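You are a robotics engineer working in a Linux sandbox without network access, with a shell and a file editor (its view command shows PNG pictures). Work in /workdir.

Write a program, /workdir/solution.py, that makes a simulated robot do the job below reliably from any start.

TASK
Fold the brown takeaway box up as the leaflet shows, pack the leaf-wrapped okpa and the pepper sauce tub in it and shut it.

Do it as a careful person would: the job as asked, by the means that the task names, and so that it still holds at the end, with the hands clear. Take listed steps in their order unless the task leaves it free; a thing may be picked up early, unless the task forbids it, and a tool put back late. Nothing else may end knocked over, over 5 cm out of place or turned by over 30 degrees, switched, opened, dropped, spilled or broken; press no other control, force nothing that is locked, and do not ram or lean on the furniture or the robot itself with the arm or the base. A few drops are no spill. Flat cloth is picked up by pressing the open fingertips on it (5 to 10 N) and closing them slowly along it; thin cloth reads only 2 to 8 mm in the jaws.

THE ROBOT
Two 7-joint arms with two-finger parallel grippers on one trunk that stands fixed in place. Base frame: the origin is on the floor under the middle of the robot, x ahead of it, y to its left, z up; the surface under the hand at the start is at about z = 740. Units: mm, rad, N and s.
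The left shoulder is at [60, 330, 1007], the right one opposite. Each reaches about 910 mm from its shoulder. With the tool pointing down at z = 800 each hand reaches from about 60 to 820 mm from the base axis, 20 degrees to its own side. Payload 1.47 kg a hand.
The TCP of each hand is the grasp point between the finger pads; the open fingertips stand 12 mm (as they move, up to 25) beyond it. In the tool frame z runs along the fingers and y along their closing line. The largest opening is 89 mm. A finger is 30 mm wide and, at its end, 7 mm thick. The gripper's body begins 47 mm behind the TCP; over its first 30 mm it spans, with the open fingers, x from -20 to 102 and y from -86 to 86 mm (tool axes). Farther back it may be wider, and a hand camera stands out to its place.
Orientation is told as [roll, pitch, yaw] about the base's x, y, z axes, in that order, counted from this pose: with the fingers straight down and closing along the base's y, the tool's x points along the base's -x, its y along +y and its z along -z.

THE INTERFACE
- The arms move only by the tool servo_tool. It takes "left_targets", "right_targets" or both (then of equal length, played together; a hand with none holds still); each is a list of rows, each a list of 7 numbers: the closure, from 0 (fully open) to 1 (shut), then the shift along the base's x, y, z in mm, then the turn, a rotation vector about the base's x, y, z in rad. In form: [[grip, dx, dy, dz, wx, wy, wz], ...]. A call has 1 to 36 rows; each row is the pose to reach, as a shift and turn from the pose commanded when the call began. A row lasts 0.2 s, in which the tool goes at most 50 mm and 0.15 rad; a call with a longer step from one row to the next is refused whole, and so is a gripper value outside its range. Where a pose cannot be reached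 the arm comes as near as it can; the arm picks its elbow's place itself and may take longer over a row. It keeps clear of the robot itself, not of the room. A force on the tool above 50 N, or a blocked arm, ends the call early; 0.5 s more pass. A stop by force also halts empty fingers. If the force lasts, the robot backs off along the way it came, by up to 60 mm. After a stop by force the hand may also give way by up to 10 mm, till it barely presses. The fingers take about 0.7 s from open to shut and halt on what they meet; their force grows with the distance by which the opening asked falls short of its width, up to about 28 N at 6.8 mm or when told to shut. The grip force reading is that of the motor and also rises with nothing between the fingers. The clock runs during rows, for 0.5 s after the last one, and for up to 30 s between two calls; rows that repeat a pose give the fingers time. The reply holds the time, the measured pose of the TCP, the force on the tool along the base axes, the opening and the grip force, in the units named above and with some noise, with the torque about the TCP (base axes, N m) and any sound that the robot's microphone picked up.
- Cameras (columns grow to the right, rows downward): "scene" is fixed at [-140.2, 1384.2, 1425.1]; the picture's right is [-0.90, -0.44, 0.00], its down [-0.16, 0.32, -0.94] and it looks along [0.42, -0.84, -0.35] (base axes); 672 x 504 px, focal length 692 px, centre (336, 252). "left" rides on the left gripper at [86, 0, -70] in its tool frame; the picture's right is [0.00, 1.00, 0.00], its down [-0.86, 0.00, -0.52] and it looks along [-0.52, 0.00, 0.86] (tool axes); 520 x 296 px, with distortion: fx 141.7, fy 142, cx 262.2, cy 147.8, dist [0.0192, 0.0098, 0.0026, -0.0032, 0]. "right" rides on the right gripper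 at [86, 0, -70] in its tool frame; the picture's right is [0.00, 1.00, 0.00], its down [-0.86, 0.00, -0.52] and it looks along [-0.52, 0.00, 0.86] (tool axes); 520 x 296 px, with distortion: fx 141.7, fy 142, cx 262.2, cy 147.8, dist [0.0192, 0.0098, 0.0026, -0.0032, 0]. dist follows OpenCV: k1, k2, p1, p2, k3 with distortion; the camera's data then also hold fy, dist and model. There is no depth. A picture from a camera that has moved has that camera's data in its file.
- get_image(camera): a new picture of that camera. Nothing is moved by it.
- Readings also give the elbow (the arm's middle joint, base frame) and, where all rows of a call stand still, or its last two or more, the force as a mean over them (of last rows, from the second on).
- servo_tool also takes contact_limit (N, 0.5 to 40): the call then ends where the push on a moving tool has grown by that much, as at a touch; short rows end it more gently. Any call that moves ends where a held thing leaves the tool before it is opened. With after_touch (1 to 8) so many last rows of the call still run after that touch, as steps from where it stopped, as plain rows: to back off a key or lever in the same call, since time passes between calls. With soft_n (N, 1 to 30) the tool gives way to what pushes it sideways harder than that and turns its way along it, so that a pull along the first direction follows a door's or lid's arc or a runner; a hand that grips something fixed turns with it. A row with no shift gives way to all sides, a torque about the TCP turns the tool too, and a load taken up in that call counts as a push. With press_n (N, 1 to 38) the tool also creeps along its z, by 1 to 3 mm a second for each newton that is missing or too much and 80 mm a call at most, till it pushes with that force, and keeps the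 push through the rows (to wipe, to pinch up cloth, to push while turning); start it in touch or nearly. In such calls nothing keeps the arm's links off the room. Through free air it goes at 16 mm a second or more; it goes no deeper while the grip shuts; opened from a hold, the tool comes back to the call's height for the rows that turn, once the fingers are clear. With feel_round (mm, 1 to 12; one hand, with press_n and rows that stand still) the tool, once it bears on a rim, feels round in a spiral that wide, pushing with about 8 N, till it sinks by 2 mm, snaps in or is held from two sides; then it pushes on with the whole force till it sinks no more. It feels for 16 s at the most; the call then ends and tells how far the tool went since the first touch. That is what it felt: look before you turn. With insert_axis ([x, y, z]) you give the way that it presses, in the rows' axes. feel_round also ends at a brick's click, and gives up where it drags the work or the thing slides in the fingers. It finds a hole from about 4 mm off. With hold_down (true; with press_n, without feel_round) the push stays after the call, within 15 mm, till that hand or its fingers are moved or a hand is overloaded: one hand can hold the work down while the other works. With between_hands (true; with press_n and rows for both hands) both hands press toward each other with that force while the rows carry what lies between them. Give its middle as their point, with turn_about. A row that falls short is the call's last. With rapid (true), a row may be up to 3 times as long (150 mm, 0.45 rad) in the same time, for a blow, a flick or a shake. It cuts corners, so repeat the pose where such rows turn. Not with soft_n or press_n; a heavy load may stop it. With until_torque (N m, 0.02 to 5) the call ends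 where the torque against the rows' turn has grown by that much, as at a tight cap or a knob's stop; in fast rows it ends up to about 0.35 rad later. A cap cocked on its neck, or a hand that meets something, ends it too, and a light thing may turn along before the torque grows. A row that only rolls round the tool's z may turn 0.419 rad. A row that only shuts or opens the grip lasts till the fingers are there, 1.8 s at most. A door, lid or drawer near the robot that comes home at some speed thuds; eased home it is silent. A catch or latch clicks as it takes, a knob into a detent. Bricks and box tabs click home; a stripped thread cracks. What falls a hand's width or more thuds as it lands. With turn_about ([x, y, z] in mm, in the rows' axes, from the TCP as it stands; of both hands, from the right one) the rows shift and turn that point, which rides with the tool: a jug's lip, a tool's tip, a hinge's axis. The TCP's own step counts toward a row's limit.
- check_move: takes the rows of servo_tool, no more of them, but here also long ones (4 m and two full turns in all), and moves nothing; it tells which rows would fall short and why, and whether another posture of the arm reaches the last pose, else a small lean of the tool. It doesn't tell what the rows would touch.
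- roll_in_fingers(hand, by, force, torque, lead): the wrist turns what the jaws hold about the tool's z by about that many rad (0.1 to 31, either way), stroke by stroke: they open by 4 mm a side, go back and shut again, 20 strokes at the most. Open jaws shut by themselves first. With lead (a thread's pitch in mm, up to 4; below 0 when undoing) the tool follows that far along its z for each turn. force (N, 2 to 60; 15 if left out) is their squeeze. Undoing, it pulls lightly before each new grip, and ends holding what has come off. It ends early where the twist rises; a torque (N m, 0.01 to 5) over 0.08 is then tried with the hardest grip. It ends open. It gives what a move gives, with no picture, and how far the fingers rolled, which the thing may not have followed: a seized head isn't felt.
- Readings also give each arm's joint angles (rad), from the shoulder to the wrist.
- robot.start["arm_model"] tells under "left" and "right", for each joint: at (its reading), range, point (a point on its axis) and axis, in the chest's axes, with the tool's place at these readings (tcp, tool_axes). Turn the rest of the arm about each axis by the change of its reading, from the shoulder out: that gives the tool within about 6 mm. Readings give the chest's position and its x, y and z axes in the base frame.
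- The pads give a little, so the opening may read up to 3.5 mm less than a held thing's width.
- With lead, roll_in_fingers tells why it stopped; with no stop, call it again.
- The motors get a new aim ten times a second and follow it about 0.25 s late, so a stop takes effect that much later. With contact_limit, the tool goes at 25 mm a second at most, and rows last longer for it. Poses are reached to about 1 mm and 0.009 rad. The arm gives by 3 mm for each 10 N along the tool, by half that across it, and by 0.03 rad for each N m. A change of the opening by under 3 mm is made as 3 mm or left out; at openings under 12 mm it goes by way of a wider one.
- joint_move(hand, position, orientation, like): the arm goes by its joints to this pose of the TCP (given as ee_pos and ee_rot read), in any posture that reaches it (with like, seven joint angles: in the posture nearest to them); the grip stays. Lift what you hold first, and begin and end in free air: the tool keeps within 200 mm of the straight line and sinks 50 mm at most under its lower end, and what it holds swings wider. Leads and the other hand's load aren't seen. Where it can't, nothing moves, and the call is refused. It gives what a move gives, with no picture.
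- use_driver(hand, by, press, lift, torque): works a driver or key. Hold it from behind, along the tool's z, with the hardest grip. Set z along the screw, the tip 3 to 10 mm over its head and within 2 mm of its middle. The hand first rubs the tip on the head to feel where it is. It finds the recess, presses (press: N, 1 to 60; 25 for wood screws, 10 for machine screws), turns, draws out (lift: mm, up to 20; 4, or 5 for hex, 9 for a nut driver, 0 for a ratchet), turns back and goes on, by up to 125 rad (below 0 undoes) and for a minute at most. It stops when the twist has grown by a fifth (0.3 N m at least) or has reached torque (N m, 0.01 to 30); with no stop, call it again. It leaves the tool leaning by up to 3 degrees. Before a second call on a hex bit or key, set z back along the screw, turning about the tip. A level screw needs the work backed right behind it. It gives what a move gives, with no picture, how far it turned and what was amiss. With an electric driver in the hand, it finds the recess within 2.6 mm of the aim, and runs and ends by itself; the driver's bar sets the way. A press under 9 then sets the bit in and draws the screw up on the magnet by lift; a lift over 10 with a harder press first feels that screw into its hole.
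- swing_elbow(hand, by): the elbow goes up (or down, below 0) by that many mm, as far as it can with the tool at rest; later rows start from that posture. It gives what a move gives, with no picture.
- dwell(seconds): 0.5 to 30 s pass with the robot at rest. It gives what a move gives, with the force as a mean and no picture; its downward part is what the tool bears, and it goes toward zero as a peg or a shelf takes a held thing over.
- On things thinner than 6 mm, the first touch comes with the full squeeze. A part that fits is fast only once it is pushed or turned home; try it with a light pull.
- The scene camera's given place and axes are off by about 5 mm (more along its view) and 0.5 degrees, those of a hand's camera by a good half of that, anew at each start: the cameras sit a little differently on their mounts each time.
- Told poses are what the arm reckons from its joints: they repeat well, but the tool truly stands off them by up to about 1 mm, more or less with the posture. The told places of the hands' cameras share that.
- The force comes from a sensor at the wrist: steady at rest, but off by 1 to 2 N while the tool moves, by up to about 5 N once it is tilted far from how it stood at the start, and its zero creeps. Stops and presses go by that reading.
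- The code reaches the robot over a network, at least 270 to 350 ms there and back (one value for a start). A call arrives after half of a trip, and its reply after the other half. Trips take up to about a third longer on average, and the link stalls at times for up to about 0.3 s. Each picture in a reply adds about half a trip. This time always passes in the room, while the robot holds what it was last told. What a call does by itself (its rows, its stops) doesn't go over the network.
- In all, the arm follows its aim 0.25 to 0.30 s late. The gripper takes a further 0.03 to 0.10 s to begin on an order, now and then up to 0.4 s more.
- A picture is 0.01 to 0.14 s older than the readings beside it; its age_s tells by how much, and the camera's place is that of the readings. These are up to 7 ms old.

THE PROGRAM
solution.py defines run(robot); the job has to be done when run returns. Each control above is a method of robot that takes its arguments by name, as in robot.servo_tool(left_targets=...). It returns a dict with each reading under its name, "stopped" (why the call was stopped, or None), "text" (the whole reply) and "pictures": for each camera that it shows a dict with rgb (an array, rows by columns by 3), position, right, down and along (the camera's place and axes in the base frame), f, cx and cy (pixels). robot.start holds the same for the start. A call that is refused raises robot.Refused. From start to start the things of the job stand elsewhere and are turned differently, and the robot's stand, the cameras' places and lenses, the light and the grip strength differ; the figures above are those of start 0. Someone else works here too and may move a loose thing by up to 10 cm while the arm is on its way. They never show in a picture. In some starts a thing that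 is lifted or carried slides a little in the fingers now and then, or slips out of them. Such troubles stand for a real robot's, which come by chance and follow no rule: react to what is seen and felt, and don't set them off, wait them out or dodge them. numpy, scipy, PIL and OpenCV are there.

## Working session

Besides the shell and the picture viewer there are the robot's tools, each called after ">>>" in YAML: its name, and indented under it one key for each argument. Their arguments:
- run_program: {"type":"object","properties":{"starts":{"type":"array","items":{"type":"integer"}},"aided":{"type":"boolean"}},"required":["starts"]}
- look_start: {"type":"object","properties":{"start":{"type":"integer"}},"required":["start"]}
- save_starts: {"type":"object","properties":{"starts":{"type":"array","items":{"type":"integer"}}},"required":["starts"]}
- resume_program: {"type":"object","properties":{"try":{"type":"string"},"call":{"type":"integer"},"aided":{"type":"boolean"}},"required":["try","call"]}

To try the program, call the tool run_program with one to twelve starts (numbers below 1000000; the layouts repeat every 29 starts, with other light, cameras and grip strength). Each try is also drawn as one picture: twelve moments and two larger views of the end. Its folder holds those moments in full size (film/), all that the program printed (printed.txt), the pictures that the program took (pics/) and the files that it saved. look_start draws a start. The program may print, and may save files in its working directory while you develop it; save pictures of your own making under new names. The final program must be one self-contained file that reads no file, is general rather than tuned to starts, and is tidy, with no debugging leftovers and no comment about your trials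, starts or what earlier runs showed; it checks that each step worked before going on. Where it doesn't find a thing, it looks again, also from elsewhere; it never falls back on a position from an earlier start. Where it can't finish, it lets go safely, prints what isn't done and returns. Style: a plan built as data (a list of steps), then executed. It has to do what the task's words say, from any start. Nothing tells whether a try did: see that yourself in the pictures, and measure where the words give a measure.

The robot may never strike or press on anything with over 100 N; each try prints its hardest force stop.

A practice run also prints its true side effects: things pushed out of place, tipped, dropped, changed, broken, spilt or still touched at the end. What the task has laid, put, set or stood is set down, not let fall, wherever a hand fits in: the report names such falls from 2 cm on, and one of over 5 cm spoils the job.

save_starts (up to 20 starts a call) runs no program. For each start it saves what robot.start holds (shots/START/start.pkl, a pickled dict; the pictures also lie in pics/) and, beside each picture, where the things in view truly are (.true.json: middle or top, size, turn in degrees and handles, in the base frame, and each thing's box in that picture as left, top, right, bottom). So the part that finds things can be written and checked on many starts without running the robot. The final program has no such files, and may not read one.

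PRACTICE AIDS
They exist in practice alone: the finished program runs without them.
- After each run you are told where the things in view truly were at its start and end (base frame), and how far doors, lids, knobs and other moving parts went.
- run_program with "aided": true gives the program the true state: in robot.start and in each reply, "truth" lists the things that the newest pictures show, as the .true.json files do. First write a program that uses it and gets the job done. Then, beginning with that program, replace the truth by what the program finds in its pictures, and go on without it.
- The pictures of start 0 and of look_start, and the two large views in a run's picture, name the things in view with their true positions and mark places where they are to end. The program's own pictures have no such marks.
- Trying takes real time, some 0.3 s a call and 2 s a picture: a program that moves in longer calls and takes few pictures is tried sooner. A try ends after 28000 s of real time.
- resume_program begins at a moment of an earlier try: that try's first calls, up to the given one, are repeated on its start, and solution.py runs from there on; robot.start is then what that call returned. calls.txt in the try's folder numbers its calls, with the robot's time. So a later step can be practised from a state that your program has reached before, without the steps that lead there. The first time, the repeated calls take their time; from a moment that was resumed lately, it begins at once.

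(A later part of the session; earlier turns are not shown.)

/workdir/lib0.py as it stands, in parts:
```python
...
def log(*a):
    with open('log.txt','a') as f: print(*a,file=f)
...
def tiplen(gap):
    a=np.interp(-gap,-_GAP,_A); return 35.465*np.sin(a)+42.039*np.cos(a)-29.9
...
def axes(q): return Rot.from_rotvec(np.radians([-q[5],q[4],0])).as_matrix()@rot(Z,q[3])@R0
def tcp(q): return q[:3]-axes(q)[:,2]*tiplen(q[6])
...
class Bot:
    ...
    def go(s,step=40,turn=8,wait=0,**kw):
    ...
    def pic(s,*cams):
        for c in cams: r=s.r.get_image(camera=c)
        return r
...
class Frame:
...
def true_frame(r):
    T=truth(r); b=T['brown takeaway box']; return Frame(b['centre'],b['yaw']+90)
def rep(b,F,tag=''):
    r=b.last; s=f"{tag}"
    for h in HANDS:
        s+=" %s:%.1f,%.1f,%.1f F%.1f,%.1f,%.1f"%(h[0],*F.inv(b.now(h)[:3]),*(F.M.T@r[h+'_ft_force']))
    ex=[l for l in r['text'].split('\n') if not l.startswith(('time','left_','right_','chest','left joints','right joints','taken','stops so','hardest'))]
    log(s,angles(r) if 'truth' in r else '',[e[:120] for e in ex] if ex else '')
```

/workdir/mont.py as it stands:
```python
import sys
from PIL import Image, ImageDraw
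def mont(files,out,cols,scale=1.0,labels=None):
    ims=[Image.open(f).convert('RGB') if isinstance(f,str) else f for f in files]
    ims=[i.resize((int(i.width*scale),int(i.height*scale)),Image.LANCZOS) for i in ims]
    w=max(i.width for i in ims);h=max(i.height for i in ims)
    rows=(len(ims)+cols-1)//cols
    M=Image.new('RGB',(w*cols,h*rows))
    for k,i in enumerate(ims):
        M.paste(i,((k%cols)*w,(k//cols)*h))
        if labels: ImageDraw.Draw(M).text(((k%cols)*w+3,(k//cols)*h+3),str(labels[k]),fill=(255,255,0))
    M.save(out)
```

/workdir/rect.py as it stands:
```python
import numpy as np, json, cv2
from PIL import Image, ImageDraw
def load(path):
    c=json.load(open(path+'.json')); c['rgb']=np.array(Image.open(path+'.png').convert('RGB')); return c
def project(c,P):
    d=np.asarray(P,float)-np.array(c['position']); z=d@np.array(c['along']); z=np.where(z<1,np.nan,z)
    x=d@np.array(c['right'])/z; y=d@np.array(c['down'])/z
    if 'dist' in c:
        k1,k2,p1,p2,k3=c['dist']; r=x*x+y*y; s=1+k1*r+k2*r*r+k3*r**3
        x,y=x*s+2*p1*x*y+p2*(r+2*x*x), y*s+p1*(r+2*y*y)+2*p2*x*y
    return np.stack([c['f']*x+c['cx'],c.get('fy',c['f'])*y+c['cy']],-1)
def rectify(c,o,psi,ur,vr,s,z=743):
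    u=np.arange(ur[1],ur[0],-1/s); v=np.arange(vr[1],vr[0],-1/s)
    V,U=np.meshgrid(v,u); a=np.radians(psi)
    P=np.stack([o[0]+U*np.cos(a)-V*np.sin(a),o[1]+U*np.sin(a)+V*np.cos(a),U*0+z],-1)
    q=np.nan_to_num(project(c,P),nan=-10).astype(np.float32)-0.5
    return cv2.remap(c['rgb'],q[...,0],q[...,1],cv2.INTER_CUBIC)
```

>>> run_program:
  starts: [21]
  aided: true

```text
start 21: the program ran to its end; ended at 104 s after 57 calls; force stops 1, the hardest at 50 N; side effects: order box is still touched; picture: runs/010_start21/film.png
truly, at the start (base frame, mm): brown takeaway box middle [535.0, 137.0, 741.0], turned -77.0 degrees; leaf-wrapped okpa middle [437.0, -225.0, 765.0], turned -131.0 degrees; brown takeaway box inside top [536.0, 137.0, 743.0], turned -77.0 degrees; pepper sauce tub middle [375.0, -165.0, 764.0], turned -134.0 degrees; serving board middle [407.0, -196.0, 744.0], turned -134.0 degrees; brown takeaway box inner wall middle [381.0, 100.0, 741.0], turned to -0.0 degrees (shut 90.0, open 0.0); box leaflet middle [679.0, -345.0, 873.0], turned -93.0 degrees; brown takeaway box wall top middle [408.0, 107.0, 741.0], turned to -0.0 degrees (shut 90.0, open 0.0); brown takeaway box front wall middle [436.0, 113.0, 741.0], turned to -0.0 degrees (shut 90.0, open 0.0); brown takeaway box left front ear middle [408.0, 227.0, 741.0], turned to -0.0 degrees (shut 90.0, open 0.0); brown takeaway box right front ear middle [462.0, 0.0, 741.0], turned to -0.0 degrees (shut 90.0, open 0.0); brown takeaway box left side middle [508.0, 251.0, 741.0], turned to 0.0 degrees (shut 90.0, open 0.0); brown takeaway box right side middle [562.0, 24.0, 741.0], turned to 0.0 degrees (shut 90.0, open 0.0); brown takeaway box back wall middle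 [634.0, 161.0, 741.0], turned to -0.0 degrees (shut 90.0, open 0.0); brown takeaway box left back ear middle [606.0, 274.0, 741.0], turned to 0.0 degrees (shut 90.0, open 0.0); brown takeaway box right back ear middle [660.0, 47.0, 741.0], turned to 0.0 degrees (shut 90.0, open 0.0)
truly, at the end (base frame, mm): brown takeaway box middle [538.0, 130.0, 741.0], turned -76.0 degrees; leaf-wrapped okpa middle [437.0, -225.0, 765.0], turned -131.0 degrees; brown takeaway box inside top [540.0, 131.0, 743.0], turned -76.0 degrees; pepper sauce tub middle [375.0, -165.0, 764.0], turned -134.0 degrees; brown takeaway box left side middle [510.0, 243.0, 741.0], turned to 0.0 degrees (shut 90.0, open 0.0); brown takeaway box front wall middle [440.0, 106.0, 742.0], turned to 0.0 degrees (shut 90.0, open 0.0); brown takeaway box back wall middle [637.0, 155.0, 741.0], turned to 0.0 degrees (shut 90.0, open 0.0); brown takeaway box right side middle [567.0, 17.0, 742.0], turned to 0.0 degrees (shut 90.0, open 0.0); brown takeaway box wall top middle [412.0, 99.0, 742.0], turned to -0.0 degrees (shut 90.0, open 0.0); brown takeaway box left front ear middle [411.0, 218.0, 742.0], turned to 0.2 degrees (shut 90.0, open 0.0); brown takeaway box left back ear middle [608.0, 268.0, 742.0], turned to 0.3 degrees (shut 90.0, open 0.0); brown takeaway box right back ear middle [665.0, 42.0, 742.0], turned to 0.0 degrees (shut 90.0, open 0.0); brown takeaway box right front ear middle [467.0, -8.0, 742.0], turned to -0.0 degrees (shut 90.0, open 0.0); brown takeaway box inner wall middle [385.0, 92.0, 742.0], turned to -0.0 degrees (shut 90.0, open 0.0); brown takeaway box lid middle [731.0, 179.0, 741.0], turned to -0.0 degrees (shut 90.0, open 0.0); brown takeaway box left lid wing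 middle [708.0, 282.0, 742.0], turned to 0.0 degrees (shut 90.0, open 0.0)
truly, parts that move: brown takeaway box inner wall turns from 90 (shut) to 0 (open) degrees: -0 at the start, -0 to -0 on the way, -0 at the end; brown takeaway box wall top turns from 90 (shut) to 0 (open) degrees: -0 at the start, -0 to -0 on the way, -0 at the end; brown takeaway box front wall turns from 90 (shut) to 0 (open) degrees: -0 at the start, -0 to -0 on the way, 0 at the end; brown takeaway box left front ear turns from 90 (shut) to 0 (open) degrees: -0 at the start, -0 to 0.2 on the way, 0.2 at the end; brown takeaway box right front ear turns from 90 (shut) to 0 (open) degrees: -0 at the start, -0 to -0 on the way, -0 at the end; brown takeaway box left side turns from 90 (shut) to 0 (open) degrees: 0 at the start, 0 to 7.9 on the way, 0 at the end; brown takeaway box right side turns from 90 (shut) to 0 (open) degrees: 0 at the start, 0 to 0 on the way, 0 at the end; brown takeaway box back wall turns from 90 (shut) to 0 (open) degrees: -0 at the start, -0 to -0 on the way, 0 at the end
```

```bash
cd /workdir; ./L
```

```text
/workdir/runs/010_start21/
hold l:-0.3,164.9,120.0 F-0.3,0.2,-0.1 r:1.1,-10.3,3.6 F-3.2,-4.7,13.6  box=536,138,741,-77,t0 
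pad 5
 down l:0.1,101.9,4.4 F0.1,0.1,0.0 r:0.2,-11.0,3.6 F-2.6,-4.1,13.3  box=536,138,741,-77,t0 
 in l:0.4,97.7,4.3 F-0.1,-0.1,0.0 r:0.2,-10.9,3.6 F-2.8,-4.0,13.3  box=536,138,741,-77,t0 
 in l:0.8,97.0,4.6 F0.2,0.3,0.2 r:0.2,-10.9,3.6 F-2.6,-4.0,13.4  box=536,138,741,-77,t0 
 in l:0.8,96.8,4.1 F0.8,2.7,1.2 r:0.3,-10.9,3.6 F-2.4,-4.0,13.4  box=536,138,741,-77,t0 
 in l:0.7,96.8,4.1 F1.2,2.8,0.2 r:0.3,-10.8,3.6 F-2.4,-4.0,13.5  box=536,138,741,-77,t0 
 in l:0.5,96.8,4.2 F1.1,4.5,0.8 r:0.3,-10.8,3.6 F-2.2,-3.6,13.2  box=536,138,741,-77,t0 
 in l:0.6,96.8,4.1 F0.7,5.5,1.2 r:0.3,-10.8,3.6 F-2.3,-3.9,13.3  box=536,138,741,-77,t0 
 up l:0.6,96.7,4.9 F1.0,5.4,-0.3 r:0.3,-10.8,3.6 F-2.2,-3.9,13.5  box=536,138,741,-77,t0 
 up l:0.4,96.3,7.4 F1.3,5.2,-0.8 r:0.3,-10.8,3.6 F-2.4,-4.0,13.2 LS=4 box=536,138,741,-77,t0 
 up l:0.5,96.3,8.8 F1.6,5.4,-1.1 r:0.3,-10.8,3.6 F-2.4,-4.1,13.3 LS=5 box=536,138,741,-77,t0 
 up l:0.3,96.1,11.4 F1.9,5.2,-1.4 r:0.4,-10.8,3.6 F-2.0,-3.7,13.5 LS=8 box=536,138,741,-77,t0 
 up l:0.2,90.7,17.4 F0.1,-0.1,0.0 r:0.4,-10.8,3.6 F-2.1,-3.6,13.3  box=536,138,741,-77,t0 
 up l:-0.1,89.7,22.0 F0.4,-0.1,0.2 r:0.5,-10.7,3.6 F-1.9,-3.7,13.1  box=536,138,741,-77,t0 
 off l:0.2,100.7,22.2 F0.2,0.1,0.1 r:0.5,-10.7,3.6 F-1.7,-3.3,12.9  box=536,138,741,-77,t0 
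stopped: stopped in row 6 (left hand): the force on the tool passed its limit at 50 N (the readings are from after the stop); the commanded pose is now the measured one
 flat l:0.3,82.0,26.9 F-0.0,-0.2,0.4 r:0.8,-10.8,4.3 F-0.0,-1.3,1.9  box=536,138,741,-77,t0 ['stopped in row 6 (left hand): the force on the tool passed its limit at 50 N (the readings are from after the stop); the']
pad 12
 down l:0.4,102.0,10.5 F0.1,0.1,2.9 r:0.9,-10.7,4.3 F0.4,-0.9,2.0  box=536,138,741,-77,t0 
 in l:0.0,99.0,10.2 F-0.7,1.0,3.1 r:0.9,-10.7,4.3 F0.3,-0.9,2.1  box=536,138,741,-77,t0 
 in l:0.0,97.7,10.2 F-0.4,1.5,3.1 r:0.9,-10.7,4.3 F0.5,-1.1,2.1  box=536,138,741,-77,t0 
 in l:0.0,97.6,10.2 F0.4,2.2,2.9 r:0.9,-10.7,4.3 F0.4,-0.9,2.1  box=536,138,741,-77,t0 
 in l:0.1,97.3,10.1 F-0.4,3.4,3.3 r:0.9,-10.8,4.3 F0.4,-0.9,2.1  box=536,138,741,-77,t0 
 in l:0.2,96.5,10.0 F-0.7,3.9,3.9 r:1.0,-11.1,4.3 F0.5,-1.4,2.3  box=536,138,741,-77,t0 
 in l:0.3,95.5,10.1 F-0.2,4.0,3.3 r:1.1,-11.4,4.3 F0.6,-1.8,2.2  box=537,137,741,-77,t0 
 up l:-0.2,93.7,10.5 F0.3,2.7,0.2 r:1.0,-11.4,4.3 F0.4,-2.2,2.4  box=537,135,741,-76,t0 
 up l:-0.5,92.8,13.0 F-0.1,2.3,-0.1 r:0.9,-11.6,4.3 F0.4,-2.1,2.2 LS=3 box=537,134,741,-76,t0 
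 up l:0.6,91.4,15.5 F0.2,-0.3,0.0 r:1.1,-11.6,4.3 F1.0,-1.9,2.1  box=538,134,741,-76,t0 
 up l:0.1,91.8,17.9 F0.3,-0.1,-0.1 r:1.0,-11.5,4.3 F1.3,-1.9,2.0  box=538,134,741,-76,t0 
 up l:0.1,90.5,22.1 F0.2,-0.0,0.0 r:0.9,-11.3,4.3 F1.4,-1.9,2.2  box=537,134,741,-76,t0 
 up l:-0.2,89.1,27.7 F0.1,-0.3,0.1 r:0.8,-11.1,4.3 F1.4,-1.6,2.1  box=537,134,741,-76,t0 
 off l:-0.5,100.2,27.7 F0.2,-0.5,0.1 r:0.8,-11.1,4.3 F1.5,-1.8,2.2  box=537,134,741,-76,t0 
 flat l:-1.0,81.5,68.8 F0.1,-0.1,-0.3 r:0.5,-10.8,4.1 F1.6,-0.8,1.9  box=537,134,741,-76,t0 
side
 down l:-0.1,161.0,0.5 F0.1,-0.1,0.3 r:0.3,-6.8,4.1 F0.2,-1.1,2.7  box=537,134,741,-76,t0 
 in l:-0.1,156.6,0.1 F0.1,-0.0,0.6 r:0.3,-6.8,4.1 F0.0,-0.8,2.7  box=537,134,741,-76,t0 
 in l:0.0,156.4,0.1 F-0.3,1.4,0.7 r:0.4,-6.8,4.1 F0.2,-1.2,2.6  box=537,134,741,-76,t0 
 in l:0.2,155.8,0.3 F0.5,2.3,0.4 r:0.7,-7.4,4.4 F0.2,-1.8,2.7  box=538,134,741,-76,t0 
 in l:0.1,155.1,0.5 F0.5,2.8,0.5 r:0.7,-7.6,4.4 F0.1,-2.2,3.0  box=538,133,741,-76,t0 
 in l:0.2,153.6,0.6 F0.3,2.9,0.7 r:0.9,-8.0,4.4 F0.3,-2.4,2.6  box=538,132,741,-76,t0 
 in l:0.2,153.6,0.4 F0.0,3.9,2.2 r:0.9,-8.0,4.4 F0.3,-2.4,2.7  box=538,132,741,-76,t0 
 up l:-0.7,151.7,1.4 F0.6,3.2,0.4 r:0.9,-8.0,4.3 F0.2,-2.9,2.8  box=539,130,741,-76,t0 
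 up l:-0.6,151.9,3.2 F0.1,2.4,-0.7 r:0.9,-8.0,4.4 F0.2,-2.7,2.6 LS=3 box=539,130,741,-76,t0 
 up l:-0.9,149.9,6.1 F0.1,-0.2,0.1 r:1.0,-7.8,4.4 F0.2,-2.3,2.4  box=539,130,741,-76,t0 
 up l:-0.8,150.0,9.5 F0.2,-0.3,0.2 r:1.0,-7.7,4.4 F0.3,-2.1,2.3  box=539,130,741,-76,t0 
 up l:-0.5,149.2,13.2 F0.1,-0.2,-0.1 r:1.0,-7.7,4.4 F0.5,-2.1,2.4  box=539,130,741,-76,t0 
 up l:-1.0,147.5,18.1 F0.2,-0.5,0.0 r:1.0,-7.7,4.4 F0.6,-1.9,2.3  box=539,130,741,-76,t0 
 off l:-0.4,158.5,18.1 F0.5,-0.3,0.2 r:0.9,-7.6,4.4 F0.7,-1.9,2.3  box=539,130,741,-76,t0 
 flat l:-0.8,139.7,60.2 F0.2,-0.3,0.0 r:0.7,-7.1,4.4 F0.8,-1.5,2.5  box=538,130,741,-76,t0 
```

```bash
cd /workdir; cat > e.py <<'E'
def run(robot):
    b=Bot(robot); F=true_frame(robot.start); H=dict(lean=(0,-25))
    b.go(left=F(0,200,220))
    b.go(right=F(0,-40,120,**H),left=F(0,165,120))
    b.go(right=F(0,-40,12,**H)); b.go(right=F(0,-40,-12,**H),wait=2,step=4); rep(b,F,'hold')
    def trial(name,K,dv,dw,deep):
        log(name); F=true_frame(b.last)
        P=lambda v,w: F(0,v+dv,w+dw,**K)
        b.go(left=P(146,60)); b.go(left=P(146,5)); b.go(left=P(146,-0.5),wait=2); rep(b,F,' down')
        v=141.7-deep
        b.go(left=P(v,-0.5),wait=1,step=1.5); rep(b,F,' in')
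        for h in (4,8,12,16,20,25,30):
            b.go(left=P(v-50+np.sqrt(2500-h*h),h),wait=1,step=1); rep(b,F,' up')
        b.go(left=P(155,30),wait=2); rep(b,F,' off')
    trial('pad 4',dict(gap=89,lean=(0,4)),-44.3,3.1,10)
    trial('pad 4 again',dict(gap=89,lean=(0,4)),-44.3,3.1,10)
    b.pic('scene','left')
E
cat lib0.py e.py > solution.py
```

```text
(no output)
```

>>> run_program:
  starts: [21]
  aided: true

```text
start 21: the program ran to its end; ended at 59 s after 30 calls; force stops 0; side effects: order box is still touched; picture: runs/011_start21/film.png
truly, at the start (base frame, mm): brown takeaway box middle [535.0, 137.0, 741.0], turned -77.0 degrees; leaf-wrapped okpa middle [437.0, -225.0, 765.0], turned -131.0 degrees; brown takeaway box inside top [536.0, 137.0, 743.0], turned -77.0 degrees; pepper sauce tub middle [375.0, -165.0, 764.0], turned -134.0 degrees; serving board middle [407.0, -196.0, 744.0], turned -134.0 degrees; brown takeaway box inner wall middle [381.0, 100.0, 741.0], turned to -0.0 degrees (shut 90.0, open 0.0); box leaflet middle [679.0, -345.0, 873.0], turned -93.0 degrees; brown takeaway box wall top middle [408.0, 107.0, 741.0], turned to -0.0 degrees (shut 90.0, open 0.0); brown takeaway box front wall middle [436.0, 113.0, 741.0], turned to -0.0 degrees (shut 90.0, open 0.0); brown takeaway box left front ear middle [408.0, 227.0, 741.0], turned to -0.0 degrees (shut 90.0, open 0.0); brown takeaway box right front ear middle [462.0, 0.0, 741.0], turned to -0.0 degrees (shut 90.0, open 0.0); brown takeaway box left side middle [508.0, 251.0, 741.0], turned to 0.0 degrees (shut 90.0, open 0.0); brown takeaway box right side middle [562.0, 24.0, 741.0], turned to 0.0 degrees (shut 90.0, open 0.0); brown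 takeaway box back wall middle [634.0, 161.0, 741.0], turned to -0.0 degrees (shut 90.0, open 0.0); brown takeaway box left back ear middle [606.0, 274.0, 741.0], turned to 0.0 degrees (shut 90.0, open 0.0); brown takeaway box right back ear middle [660.0, 47.0, 741.0], turned to 0.0 degrees (shut 90.0, open 0.0)
truly, at the end (base frame, mm): brown takeaway box middle [537.0, 139.0, 741.0], turned -76.0 degrees; leaf-wrapped okpa middle [437.0, -225.0, 765.0], turned -131.0 degrees; brown takeaway box inside top [539.0, 139.0, 743.0], turned -76.0 degrees; pepper sauce tub middle [375.0, -165.0, 764.0], turned -134.0 degrees; brown takeaway box left side middle [510.0, 250.0, 751.0], turned to 22.3 degrees (shut 90.0, open 0.0); brown takeaway box right side middle [565.0, 25.0, 741.0], turned to 0.1 degrees (shut 90.0, open 0.0); brown takeaway box left back ear middle [609.0, 274.0, 751.0], turned to 0.0 degrees (shut 90.0, open 0.0); brown takeaway box left front ear middle [411.0, 226.0, 751.0], turned to 0.0 degrees (shut 90.0, open 0.0); brown takeaway box front wall middle [438.0, 115.0, 742.0], turned to 0.0 degrees (shut 90.0, open 0.0); brown takeaway box back wall middle [636.0, 163.0, 741.0], turned to 0.1 degrees (shut 90.0, open 0.0); brown takeaway box right back ear middle [663.0, 49.0, 742.0], turned to 0.1 degrees (shut 90.0, open 0.0); brown takeaway box right front ear middle [465.0, 1.0, 742.0], turned to 0.0 degrees (shut 90.0, open 0.0); brown takeaway box wall top middle [411.0, 108.0, 742.0], turned to -0.0 degrees (shut 90.0, open 0.0); brown takeaway box inner wall middle [384.0, 102.0, 742.0], turned to -0.0 degrees (shut 90.0, open 0.0); brown takeaway box lid middle [730.0, 185.0, 742.0], turned to -0.1 degrees (shut 90.0, open 0.0); brown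 takeaway box left lid wing middle [708.0, 289.0, 742.0], turned to -0.0 degrees (shut 90.0, open 0.0)
truly, parts that move: brown takeaway box inner wall turns from 90 (shut) to 0 (open) degrees: -0 at the start, -0 to -0 on the way, -0 at the end; brown takeaway box wall top turns from 90 (shut) to 0 (open) degrees: -0 at the start, -0 to -0 on the way, -0 at the end; brown takeaway box front wall turns from 90 (shut) to 0 (open) degrees: -0 at the start, -0 to -0 on the way, 0 at the end; brown takeaway box left front ear turns from 90 (shut) to 0 (open) degrees: -0 at the start, -0 to -0 on the way, 0 at the end; brown takeaway box right front ear turns from 90 (shut) to 0 (open) degrees: -0 at the start, -0 to -0 on the way, 0 at the end; brown takeaway box left side turns from 90 (shut) to 0 (open) degrees: 0 at the start, 0 to 48.9 on the way, 22.3 at the end; brown takeaway box right side turns from 90 (shut) to 0 (open) degrees: 0 at the start, 0 to 0.1 on the way, 0.1 at the end; brown takeaway box back wall turns from 90 (shut) to 0 (open) degrees: -0 at the start, -0 to 0.1 on the way, 0.1 at the end
```

```bash
cd /workdir; ./L
```

```text
/workdir/runs/011_start21/
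hold l:-1.1,164.6,120.4 F0.2,0.1,0.1 r:1.7,-38.8,3.3 F-7.2,-6.9,23.5  box=536,139,741,-77,t0 
pad 4
 down l:0.2,101.9,3.3 F-0.2,-0.3,1.5 r:0.8,-40.1,3.3 F-5.9,-5.9,23.0  box=536,139,741,-77,t0 
 in l:1.0,96.2,2.7 F-1.5,11.9,3.2 r:0.7,-40.1,3.3 F-5.6,-5.7,22.8  box=536,139,741,-77,t0 
 up l:0.9,96.0,5.5 F1.4,12.3,-0.5 r:0.8,-40.2,3.3 F-5.5,-5.8,22.9 LS=3 box=536,139,741,-77,t0 
 up l:1.0,95.4,9.3 F1.7,11.9,-0.6 r:0.9,-40.2,3.3 F-5.4,-5.9,22.8 LS=8 box=537,139,741,-77,t0 
 up l:1.1,94.8,13.2 F1.5,12.0,-0.8 r:0.9,-40.3,3.3 F-5.6,-5.9,22.9 LS=12 box=537,139,741,-77,t0 
 up l:1.0,93.5,17.3 F1.8,12.0,-0.6 r:1.1,-40.4,3.3 F-5.5,-6.0,22.9 LS=17 box=537,139,741,-77,t0 
 up l:1.0,91.8,21.5 F1.2,11.1,0.1 r:1.1,-40.5,3.3 F-5.3,-6.0,22.8 LS=22 box=537,139,741,-76,t0 
 up l:1.3,88.8,27.1 F0.7,11.2,1.6 r:1.2,-40.3,3.5 F-4.9,-6.2,22.7 LS=29 box=537,139,741,-76,t0 
 up l:1.1,84.8,33.5 F0.3,10.4,2.9 r:1.3,-40.3,3.5 F-4.8,-5.8,22.3 LS=38 box=537,138,741,-76,t0 
 off l:0.4,110.8,33.4 F0.1,-0.0,0.1 r:1.3,-40.3,3.5 F-4.3,-5.3,22.1 LS=14 box=537,139,741,-76,t0 
pad 4 again
 down l:0.5,102.2,3.2 F-0.8,0.1,2.1 r:-0.2,-39.9,3.5 F-4.3,-5.1,22.0 LS=14 box=537,139,741,-76,t0 
 in l:0.9,94.1,3.1 F-0.5,9.0,3.2 r:-0.1,-39.9,3.5 F-4.0,-5.1,22.1 LS=14 box=537,139,741,-76,t0 
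 up l:0.8,93.0,7.1 F0.3,8.4,1.7 r:-0.1,-39.9,3.5 F-4.0,-5.0,22.0 LS=19 box=537,139,741,-76,t0 
 up l:1.0,91.6,11.1 F1.3,6.8,1.0 r:-0.0,-39.9,3.5 F-3.9,-5.1,22.1 LS=24 box=537,139,741,-76,t0 
 up l:1.0,90.2,14.4 F0.2,6.3,0.8 r:-0.0,-39.9,3.5 F-4.0,-5.2,22.1 LS=28 box=537,139,741,-76,t0 
 up l:0.9,88.2,18.1 F1.3,4.8,-0.7 r:-0.0,-39.9,3.5 F-3.7,-5.3,22.0 LS=32 box=537,139,741,-76,t0 
 up l:0.6,85.8,21.6 F1.7,4.7,-0.8 r:0.1,-39.9,3.5 F-3.8,-5.0,21.9 LS=37 box=537,139,741,-76,t0 
 up l:-0.0,82.8,26.9 F0.1,3.3,-0.7 r:0.1,-39.9,3.5 F-3.7,-4.9,21.9 LS=43 box=537,139,741,-76,t0 
 up l:-0.3,79.5,31.2 F0.2,3.0,-1.9 r:0.2,-39.8,3.5 F-3.5,-5.0,21.9 LS=49 box=537,139,741,-76,t0 
 off l:0.4,110.2,33.7 F0.4,0.0,0.0 r:0.3,-39.9,3.4 F-3.2,-4.4,21.6 LS=22 box=537,139,741,-76,t0 
```

```bash
cd /workdir
python3 - <<'E'
import sys; sys.path.insert(0,'/workdir')
from rect import *
from mont import mont
ims=[]
for s in range(29):
    acc=None
    for c in ['scene','right','left']:
        cam=load(f'shots/{s}/pics/000_{c}')
        if c!='scene': cam['rgb'][205:]=0
        im=rectify(cam,(0,0),0,(100,1100),(-700,950),0.2,741)
        m=im.sum(2)>0
        if acc is None: acc=im
        else:
            Yg=950-np.arange(im.shape[1])/0.2; Xg=1100-np.arange(im.shape[0])/0.2
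            near=np.hypot(Yg[None]-cam['position'][1],Xg[:,None]-cam['position'][0]-50)<(300)
            k=m&(near|(acc.sum(2)==0)); acc[k]=im[k]
    im=Image.fromarray(acc); d=ImageDraw.Draw(im)
    for x in range(200,1101,200):
        for y in range(-600,901,200): d.ellipse([(950-y)*.2-1,(1100-x)*.2-1,(950-y)*.2+1,(1100-x)*.2+1],fill=(255,0,0) if y else (0,0,255))
    ims.append(im)
mont(ims,'v/a.png',6,1,list(range(29)))
E
```

```text
(no output)
```

View /workdir/v/a.png

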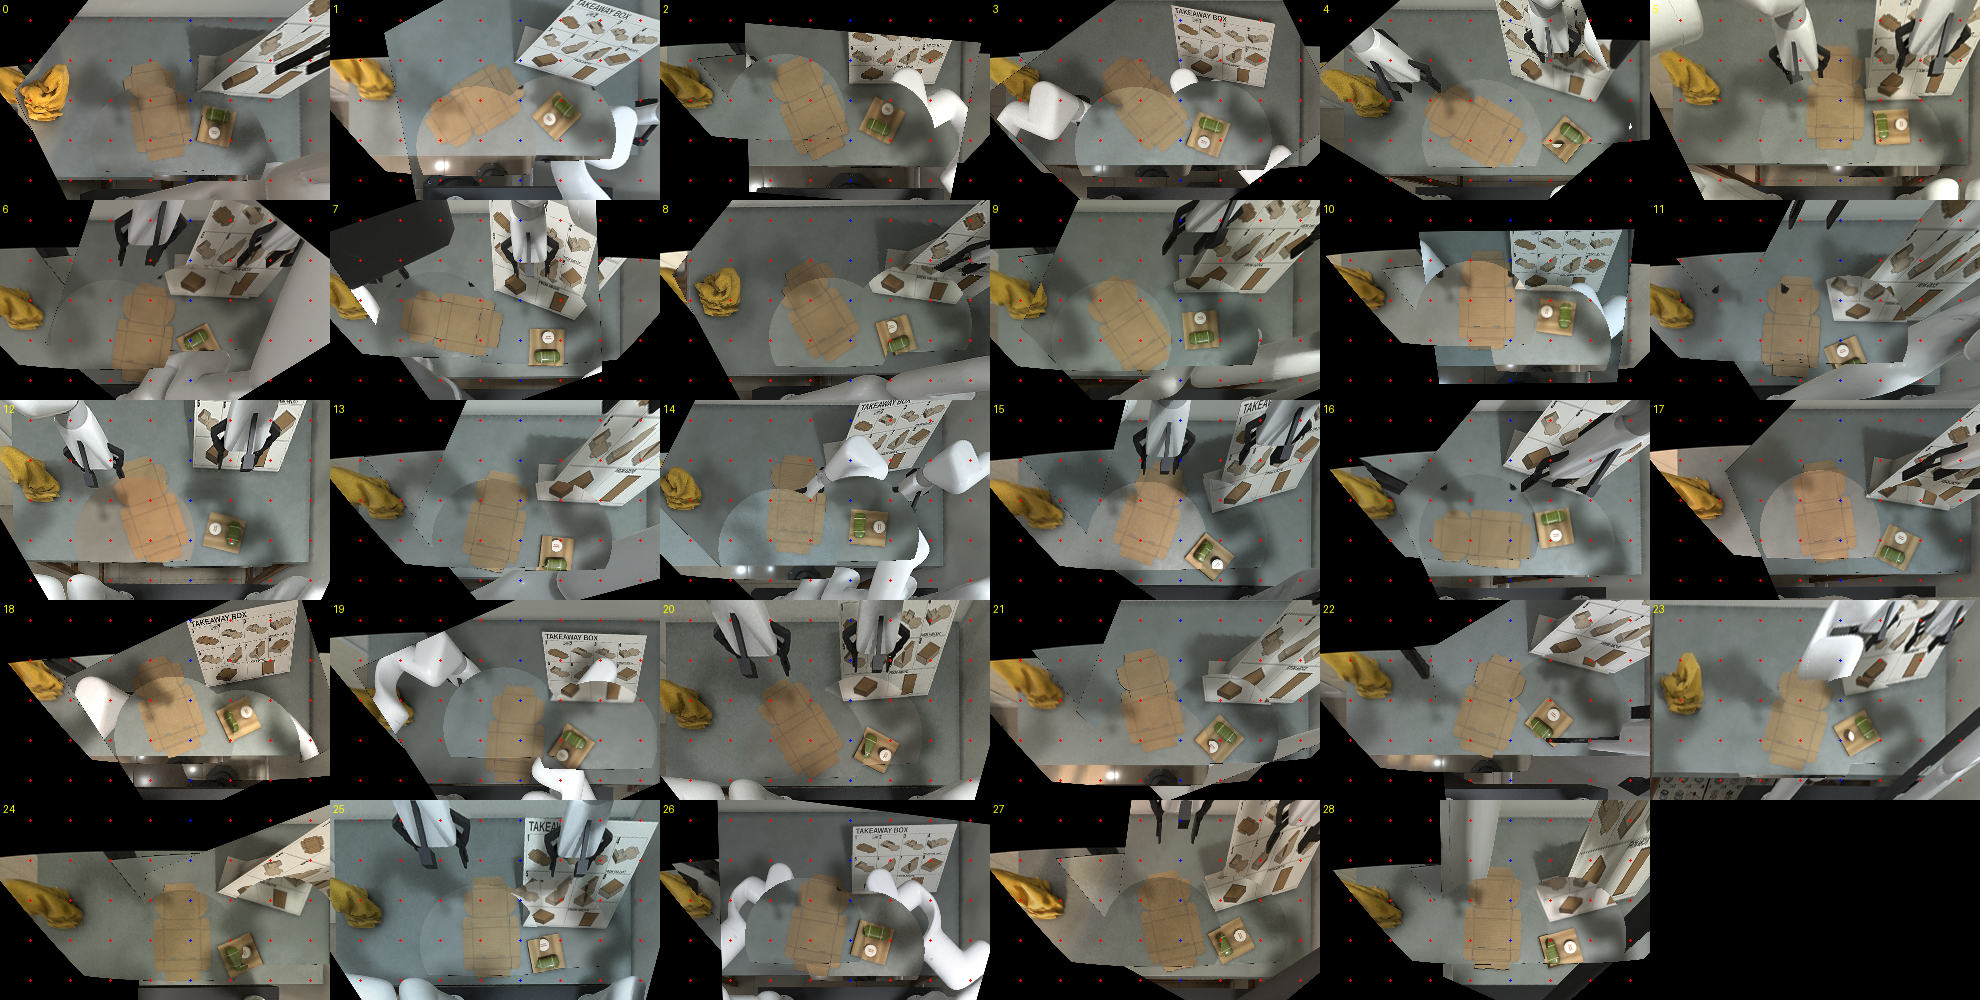

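```bash
cd /workdir; cat > e.py <<'E'
def run(robot):
    b=Bot(robot); F=true_frame(robot.start)
    log(robot.start['arm_model'])
    # one hand, open fingers
    b.go(left=F(30,0,60,gap=89)); b.go(left=F(30,0,8,gap=89)); b.go(left=F(30,0,0,gap=89),wait=2); rep(b,F,'press')
    G=Frame(F.o[:2]+[-30,40],F.psi)
    b.go(left=G(30,0,0,gap=89),step=10,wait=2); rep(b,F,'shift -30,40')
    G2=Frame(G.o,F.psi+15)
    b.go(left=G2(30,0,0,gap=89),turn=2,wait=2); rep(b,F,'turn 15')
    b.go(left=G2(30,0,60,gap=89)); F=true_frame(b.last)
    A=dict(lean=(-10,-15)); B=dict(lean=(0,10))
    b.go(left=F(170,30,60,**B)); b.go(right=F(-70,-30,60,**A))
    b.go(left=F(170,30,10,**B),right=F(-70,-30,10,**A))
    b.go(left=F(170,30,0,**B),right=F(-70,-30,2,**A),wait=2); rep(b,F,'press2')
    Gs=[Frame(F.o[:2]+t*(np.array([470,230])-F.o[:2]),F.psi+t*30) for t in np.linspace(0,1,12)]
    b.go(left=[G(170,30,0,**B) for G in Gs],right=[G(-70,-30,2,**A) for G in Gs],wait=2); rep(b,Gs[-1],f'to 470,230,{F.psi+30-90}')
    log(b.last['text'])
    b.pic('scene')
E
cat lib0.py e.py > solution.py
```

```text
(no output)
```

>>> run_program:
  starts: [21]
  aided: true

```text
start 21: the program ran to its end; ended at 26 s after 12 calls; force stops 0; side effects: order box front is still touched; order box left dust is still touched; order box left back ear is still touched; picture: runs/012_start21/film.png
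truly, at the start (base frame, mm): brown takeaway box middle [535.0, 137.0, 741.0], turned -77.0 degrees; leaf-wrapped okpa middle [437.0, -225.0, 765.0], turned -131.0 degrees; brown takeaway box inside top [536.0, 137.0, 743.0], turned -77.0 degrees; pepper sauce tub middle [375.0, -165.0, 764.0], turned -134.0 degrees; serving board middle [407.0, -196.0, 744.0], turned -134.0 degrees; brown takeaway box inner wall middle [381.0, 100.0, 741.0], turned to -0.0 degrees (shut 90.0, open 0.0); box leaflet middle [679.0, -345.0, 873.0], turned -93.0 degrees; brown takeaway box wall top middle [408.0, 107.0, 741.0], turned to -0.0 degrees (shut 90.0, open 0.0); brown takeaway box front wall middle [436.0, 113.0, 741.0], turned to -0.0 degrees (shut 90.0, open 0.0); brown takeaway box left front ear middle [408.0, 227.0, 741.0], turned to -0.0 degrees (shut 90.0, open 0.0); brown takeaway box right front ear middle [462.0, 0.0, 741.0], turned to -0.0 degrees (shut 90.0, open 0.0); brown takeaway box left side middle [508.0, 251.0, 741.0], turned to 0.0 degrees (shut 90.0, open 0.0); brown takeaway box right side middle [562.0, 24.0, 741.0], turned to 0.0 degrees (shut 90.0, open 0.0); brown takeaway box back wall middle [634.0, 161.0, 741.0], turned to -0.0 degrees (shut 90.0, open 0.0); brown takeaway box left back ear middle [606.0, 274.0, 741.0], turned to 0.0 degrees (shut 90.0, open 0.0); brown takeaway box right back ear middle [660.0, 47.0, 741.0], turned to 0.0 degrees (shut 90.0, open 0.0)
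truly, at the end (base frame, mm): brown takeaway box middle [495.0, 213.0, 741.0], turned -64.0 degrees; leaf-wrapped okpa middle [437.0, -225.0, 765.0], turned -131.0 degrees; brown takeaway box inside top [496.0, 214.0, 743.0], turned -64.0 degrees; pepper sauce tub middle [375.0, -165.0, 764.0], turned -134.0 degrees; brown takeaway box left back ear middle [534.0, 363.0, 741.0], turned to -0.0 degrees (shut 90.0, open 0.0); brown takeaway box front wall middle [404.0, 168.0, 741.0], turned to -0.0 degrees (shut 90.0, open 0.0); brown takeaway box left lid wing middle [628.0, 398.0, 742.0], turned to -0.1 degrees (shut 90.0, open 0.0); brown takeaway box wall top middle [378.0, 156.0, 741.0], turned to 0.1 degrees (shut 90.0, open 0.0); brown takeaway box inner wall middle [353.0, 143.0, 742.0], turned to 0.0 degrees (shut 90.0, open 0.0); brown takeaway box right front ear middle [455.0, 63.0, 742.0], turned to 0.1 degrees (shut 90.0, open 0.0); brown takeaway box right side middle [547.0, 109.0, 742.0], turned to 0.1 degrees (shut 90.0, open 0.0); brown takeaway box back wall middle [586.0, 259.0, 741.0], turned to -0.0 degrees (shut 90.0, open 0.0); brown takeaway box lid middle [672.0, 301.0, 742.0], turned to 0.1 degrees (shut 90.0, open 0.0); brown takeaway box left side middle [443.0, 318.0, 742.0], turned to 0.0 degrees (shut 90.0, open 0.0); brown takeaway box left front ear middle [351.0, 272.0, 742.0], turned to 0.1 degrees (shut 90.0, open 0.0); brown takeaway box lid flap middle [755.0, 342.0, 742.0], turned to 0.3 degrees (shut 90.0, open 0.0)
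truly, parts that move: brown takeaway box inner wall turns from 90 (shut) to 0 (open) degrees: -0 at the start, -0 to -0 on the way, 0 at the end; brown takeaway box wall top turns from 90 (shut) to 0 (open) degrees: -0 at the start, -0 to 0.1 on the way, 0.1 at the end; brown takeaway box front wall turns from 90 (shut) to 0 (open) degrees: -0 at the start, -0 to -0 on the way, -0 at the end; brown takeaway box left front ear turns from 90 (shut) to 0 (open) degrees: -0 at the start, -0 to 0.1 on the way, 0.1 at the end; brown takeaway box right front ear turns from 90 (shut) to 0 (open) degrees: -0 at the start, -0 to 0.1 on the way, 0.1 at the end; brown takeaway box left side turns from 90 (shut) to 0 (open) degrees: 0 at the start, 0 to 0.1 on the way, 0 at the end; brown takeaway box right side turns from 90 (shut) to 0 (open) degrees: 0 at the start, 0 to 0.1 on the way, 0.1 at the end; brown takeaway box back wall turns from 90 (shut) to 0 (open) degrees: -0 at the start, -0 to -0 on the way, -0 at the end
```

```bash
cd /workdir; ./L | cut -c1-250
```

```text
/workdir/runs/012_start21/
{'left': {'at': [1.03254, -0.46967, -0.37909, 2.1211, -0.1693, 1.46276, -2.43229], 'range': [[-3.05433, 3.05433], [-2.02458, 2.05949], [-3.05433, 3.05433], [-0.05236, 3.15905], [-3.05433, 3.05433], [-1.65806, 3.10669], [-3.05433, 3.05433]], 'point': 
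press l:30.6,0.0,3.1 F-1.1,1.1,4.9 r:-138.3,-305.5,304.9 F0.1,-0.2,0.1  box=535,137,741,-77,t0 
shift -30,40 l:10.3,45.3,2.9 F0.2,-1.5,4.7 r:-138.2,-305.6,304.9 F-0.1,-0.2,0.1  box=524,151,741,-77,t0 
turn 15 l:9.4,52.9,2.7 F-0.6,-1.4,5.0 r:-138.2,-305.6,304.9 F-0.2,0.0,0.0  box=524,152,741,-76,t0 
press2 l:169.8,29.7,3.2 F-2.3,0.9,6.1 r:-69.4,-29.9,5.6 F-0.6,-2.5,6.0  box=524,153,742,-76,t0 
to 470,230,-46.0 l:169.9,27.6,3.4 F-0.4,-3.5,6.1 r:-69.8,-30.4,5.8 F0.3,-2.3,6.4  box=495,213,741,-64,t0 
time: 25.5
left_ee_pos: [570.0, 371.0, 767.4]
left_ee_rot: [-0.178, 0.0, 0.763]
left_ft_force: [2.1, -2.8, 6.1]
left_mean force: [1.84, -2.57, 6.14]
left_ft_torque: [-0.04, -0.06, 0.01]
left_finger_gap: 0.0
left_finger_force: 19.8
left_joint angles: [0.086, 0.421, -0.192, 2.162, 0.466, 0.499, -2.868]
left_elbow: [227.0, 326.1, 1253.2]
right_ee_pos: [442.2, 152.2, 768.9]
right_ee_rot: [0.265, -0.176, 0.745]
right_ft_force: [1.8, -1.4, 6.4]
right_mean force: [1.62, -1.39, 6.02]
right_ft_torque: [0.0, 0.15, 0.06]
right_finger_gap: 0.0
right_finger_force: 19.3
right_joint angles: [3.065, -1.134, -2.016, 1.744, -1.047, 0.794, -2.515]
right_elbow: [337.8, -304.0, 1111.0]
left joints allow a turn about the tool's z of: [1.222, -6.283]
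right joints allow a turn about the tool's z of: [5.411, -0.524]
chest position: [-0.1, -0.2, 1007.0]
chest axes: [[1.0, 0.0, 0.0001], [0.0, 1.0, 0.0002], [-0.0001, -0.0002, 1.0]]
```

```bash
cd /workdir
cat > kin.py <<'E'
class Arm:
    def __init__(s,start,h):
        m=start['arm_model'][h]; c=np.array(start['chest position']); s.h=h; s.side=1 if h=='left' else -1
        s.at=np.array(m['at']); s.lo,s.hi=np.array(m['range']).T
        s.pt=np.array(m['point'])+c; s.ax=np.array(m['axis']); s.ax/=np.linalg.norm(s.ax,axis=1)[:,None]
        s.tcp=np.array(m['tcp'])+c; s.R=np.array(m['tool_axes']).T
    def fk(s,j):
        M=np.eye(3); t=np.zeros(3); P=np.zeros((7,3)); A=np.zeros((7,3))
        for i in range(7):
            P[i]=M@s.pt[i]+t; a=A[i]=M@s.ax[i]; d=j[i]-s.at[i]
            K=np.array([[0,-a[2],a[1]],[a[2],0,-a[0]],[-a[1],a[0],0]]); T=np.eye(3)+np.sin(d)*K+(1-np.cos(d))*K@K
            t=T@(t-P[i])+P[i]; M=T@M
        return M@s.tcp+t,M@s.R,P,A
    def ik(s,q,swivel=0,seed=None):
        """joints for pose q with the elbow swung outward by swivel degrees"""
        p,R=tcp(q),axes(q); sh=s.pt[0]
        d=p-R[:,2]*247-sh; az=np.arctan2(d[1],d[0]); out=np.array([-np.sin(az),np.cos(az),0])*s.side
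        n=out*np.cos(np.radians(swivel))-np.cross(d/np.linalg.norm(d),out*s.side)*np.sin(np.radians(swivel))
        best=None
        for j in ([seed] if seed is not None else s.seeds(q,az,np.hypot(*d[:2]),swivel)):
            j=np.array(j,float)
            for it in range(60):
                e,M,P,A=s.fk(j)
                err=np.r_[(p-e)/200,Rot.from_matrix(R@M.T).as_rotvec(),-(P[3]-sh)@n/200]
                if np.abs(err).max()<2e-3: break
                J=np.vstack([np.cross(A,e-P).T/200,A.T,np.cross(A,P[3]-P)@n/200*(np.arange(7)<3)])
                dj=J.T@np.linalg.solve(J@J.T+1e-3*np.eye(7),err); j+=dj*min(1,0.4/np.abs(dj).max())
            else: continue
            j[[0,2,4,6]]=(j[[0,2,4,6]]+np.pi)%(2*np.pi)-np.pi
            m=min((j-s.lo).min(),(s.hi-j).min())
            if m>0 and P[3][2]>sh[2] and (best is None or min(m,0.5)>min(best[0],0.5)): best=(m,j)
        return None if best is None else best[1]
    def seeds(s,q,az,r,swivel):
        j7=s.side*np.radians(q[3])-s.side*az+s.j7off
        return [[-s.side*az+a,b,c,d,0,1.3,j7] for a,b,c,d in ((0,0.5,0,1.7),(-0.8,0.5,0.8,2),(0.8,-0.5,-0.8,2.2),(1.5,-0.5,-1.5,2.2))]
    j7off=-3.14
    def balls(s,j,gap):
        e,M,P,A=s.fk(j); H=hand_balls(gap); out=[np.c_[e+H[:,:3]@M.T,H[:,3]]]
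        for a,b,r,n in ((P[0]-[0,0,267],P[0],68,5),(P[0],P[3],68,6),(P[3],P[4],58,8),(P[4],e-M[:,2]*247,55,2)):
            out.append(np.c_[np.linspace(a,b,n),np.full(n,r)])
        return np.vstack(out)
def hand_balls(gap):
    t=tiplen(gap); g=gap/2
    B=[(0,0,-205,48),(0,0,-165,42),(0,0,-70,28),(94,0,-78,21),(68,0,-98,11),(48,0,-112,11)]
    for k in (-1,1):
        B+=[(0,k*12,-125,37),(0,k*24,-97,33),(0,k*38,-70,25),(0,k*(g+26),t-61,17),(0,k*(g+61)/2,-68,20),(0,k*(g+9),t-38,16)]
        B+=[(x,k*(g+5),t-z,8) for x in (-8,8) for z in (8,20)]
    return np.array(B,float)
def clearance(A,B): return (np.linalg.norm(A[:,None,:3]-B[None,:,:3],axis=2)-A[:,None,3]-B[None,:,3]).min()
E
cat > t.py <<'E'
exec(open('lib0.py').read()); exec(open('kin.py').read())
from rect import *
from mont import mont
import time
ims=[]
for s in (28,24):
    st=pickle.load(open(f'shots/{s}/start.pkl','rb')); c=load(f'shots/{s}/pics/000_scene'); im=Image.fromarray(c['rgb']).resize((1008,756)); d=ImageDraw.Draw(im)
    for h in HANDS:
        a=Arm(st,h); B=a.balls(np.array(st[h+'_joint angles']),89)
        for x in B:
            p=project(c,x[:3])*1.5; r=x[3]*c['f']/((x[:3]-c['position'])@c['along'])*1.5
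            if np.isfinite(p).all(): d.ellipse([p[0]-r,p[1]-r,p[0]+r,p[1]+r],outline=(255,0,0))
    ims.append(im)
mont(ims,'v/a.png',2)
F=Frame((450,250),25)
for h,qs in (('left',[F(0,100,0),F(0,100,0,yaw=180),F(268,0,0,yaw=90),F(268,0,0,yaw=270),F(-100,100,30,yaw=90)]),('right',[F(0,-100,0),F(0,-40,0,lean=(0,-25)),F(-140,0,0,yaw=-90),F(-140,0,0,yaw=-270),Frame((0,0),0)(300,-280,10)])):
    a=Arm(st,h)
    for q in qs:
        for sw in (0,30):
            t=time.time(); j=a.ik(q,sw); print(h,q.round(),sw,None if j is None else (j.round(2),a.fk(j)[2][3].round()),round(time.time()-t,2))
E
python3 t.py
```

```text
left [408. 341. 740.  25.   0.   0.   0.] 0 (array([-0.05,  0.05,  0.02,  2.69, -0.01,  0.4 , -2.73]), array([ 127.,  332., 1297.])) 0.01
left [408. 341. 740.  25.   0.   0.   0.] 30 (array([-1.54,  0.5 ,  1.39,  2.62, -0.92,  0.63, -2.08]), array([ 115.,  477., 1260.])) 0.0
left [408. 341. 740. 205.   0.   0.   0.] 0 (array([-0.03,  0.05, -0.  ,  2.69,  0.  ,  0.4 ,  0.4 ]), array([ 128.,  332., 1297.])) 0.01
left [408. 341. 740. 205.   0.   0.   0.] 30 (array([-1.54,  0.5 ,  1.38,  2.62, -0.92,  0.63,  1.07]), array([ 116.,  477., 1260.])) 0.0
left [693. 363. 740. 115.   0.   0.   0.] 0 (array([-0.05,  0.8 ,  0.  ,  1.48, -0.  ,  0.87, -1.19]), array([ 306.,  343., 1174.])) 0.01
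left [693. 363. 740. 115.   0.   0.   0.] 30 (array([-0.49,  0.91,  0.61,  1.45, -0.58,  0.97, -0.87]), array([ 301.,  426., 1153.])) 0.0
left [693. 363. 740. 295.   0.   0.   0.] 0 (array([-0.05,  0.8 ,  0.  ,  1.48, -0.  ,  0.87,  1.95]), array([ 306.,  343., 1174.])) 0.01
left [693. 363. 740. 295.   0.   0.   0.] 30 (array([-0.49,  0.91,  0.61,  1.45, -0.58,  0.97,  2.27]), array([ 301.,  426., 1153.])) 0.0
left [317. 298. 770. 115.   0.   0.   0.] 0 (array([ 0.12, -0.36, -0.  ,  2.98, -0.  ,  0.52, -1.01]), array([   6.,  337., 1299.])) 0.01
left [317. 298. 770. 115.   0.   0.   0.] 30 (array([-2.12,  0.63,  2.04,  2.92, -0.88,  0.75, -0.41]), array([  20.,  484., 1258.])) 0.01
right [492. 159. 740.  25.   0.   0.   0.] 0 (array([ 0.85,  0.87, -0.  ,  1.36,  0.  ,  0.92, -2.73]), array([ 230., -137., 1157.])) 0.01
right [492. 159. 740.  25.   0.   0.   0.] 30 (array([ 0.46,  0.96,  0.58,  1.33, -0.56,  1.01, -2.44]), array([ 286., -187., 1138.])) 0.0
right [467. 214. 740.  25.  11. -23.   0.] 0 None 0.01
right [467. 214. 740.  25.  11. -23.   0.] 30 (array([ 0.35,  0.98,  0.62,  1.47, -0.13,  0.67, -2.78]), array([ 299., -209., 1136.])) 0.0
right [323. 191. 740. -65.   0.   0.   0.] 0 (array([ 1.1 ,  0.64,  0.  ,  1.75, -0.  ,  0.75, -0.9 ]), array([ 158., -136., 1210.])) 0.01
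right [323. 191. 740. -65.   0.   0.   0.] 30 (array([ 0.52,  0.79,  0.69,  1.72, -0.63,  0.87, -0.51]), array([ 248., -183., 1184.])) 0.0
right [ 323.  191.  740. -245.    0.    0.    0.] 0 (array([ 1.1 ,  0.64, -0.  ,  1.75,  0.  ,  0.75,  2.24]), array([ 158., -136., 1210.])) 0.01
right [ 323.  191.  740. -245.    0.    0.    0.] 30 (array([ 0.52,  0.79,  0.69,  1.72, -0.63,  0.87,  2.63]), array([ 248., -183., 1184.])) 0.0
right [ 300. -280.  750.    0.    0.    0.    0.] 0 (array([ 0.21, -0.32,  0.  ,  3.04, -0.  ,  0.42, -2.94]), array([  19., -339., 1302.])) 0.01
right [ 300. -280.  750.    0.    0.    0.    0.] 30 (array([-2.02,  0.6 ,  1.95,  2.97, -0.98,  0.68, -2.28]), array([  40., -485., 1260.])) 0.01
```

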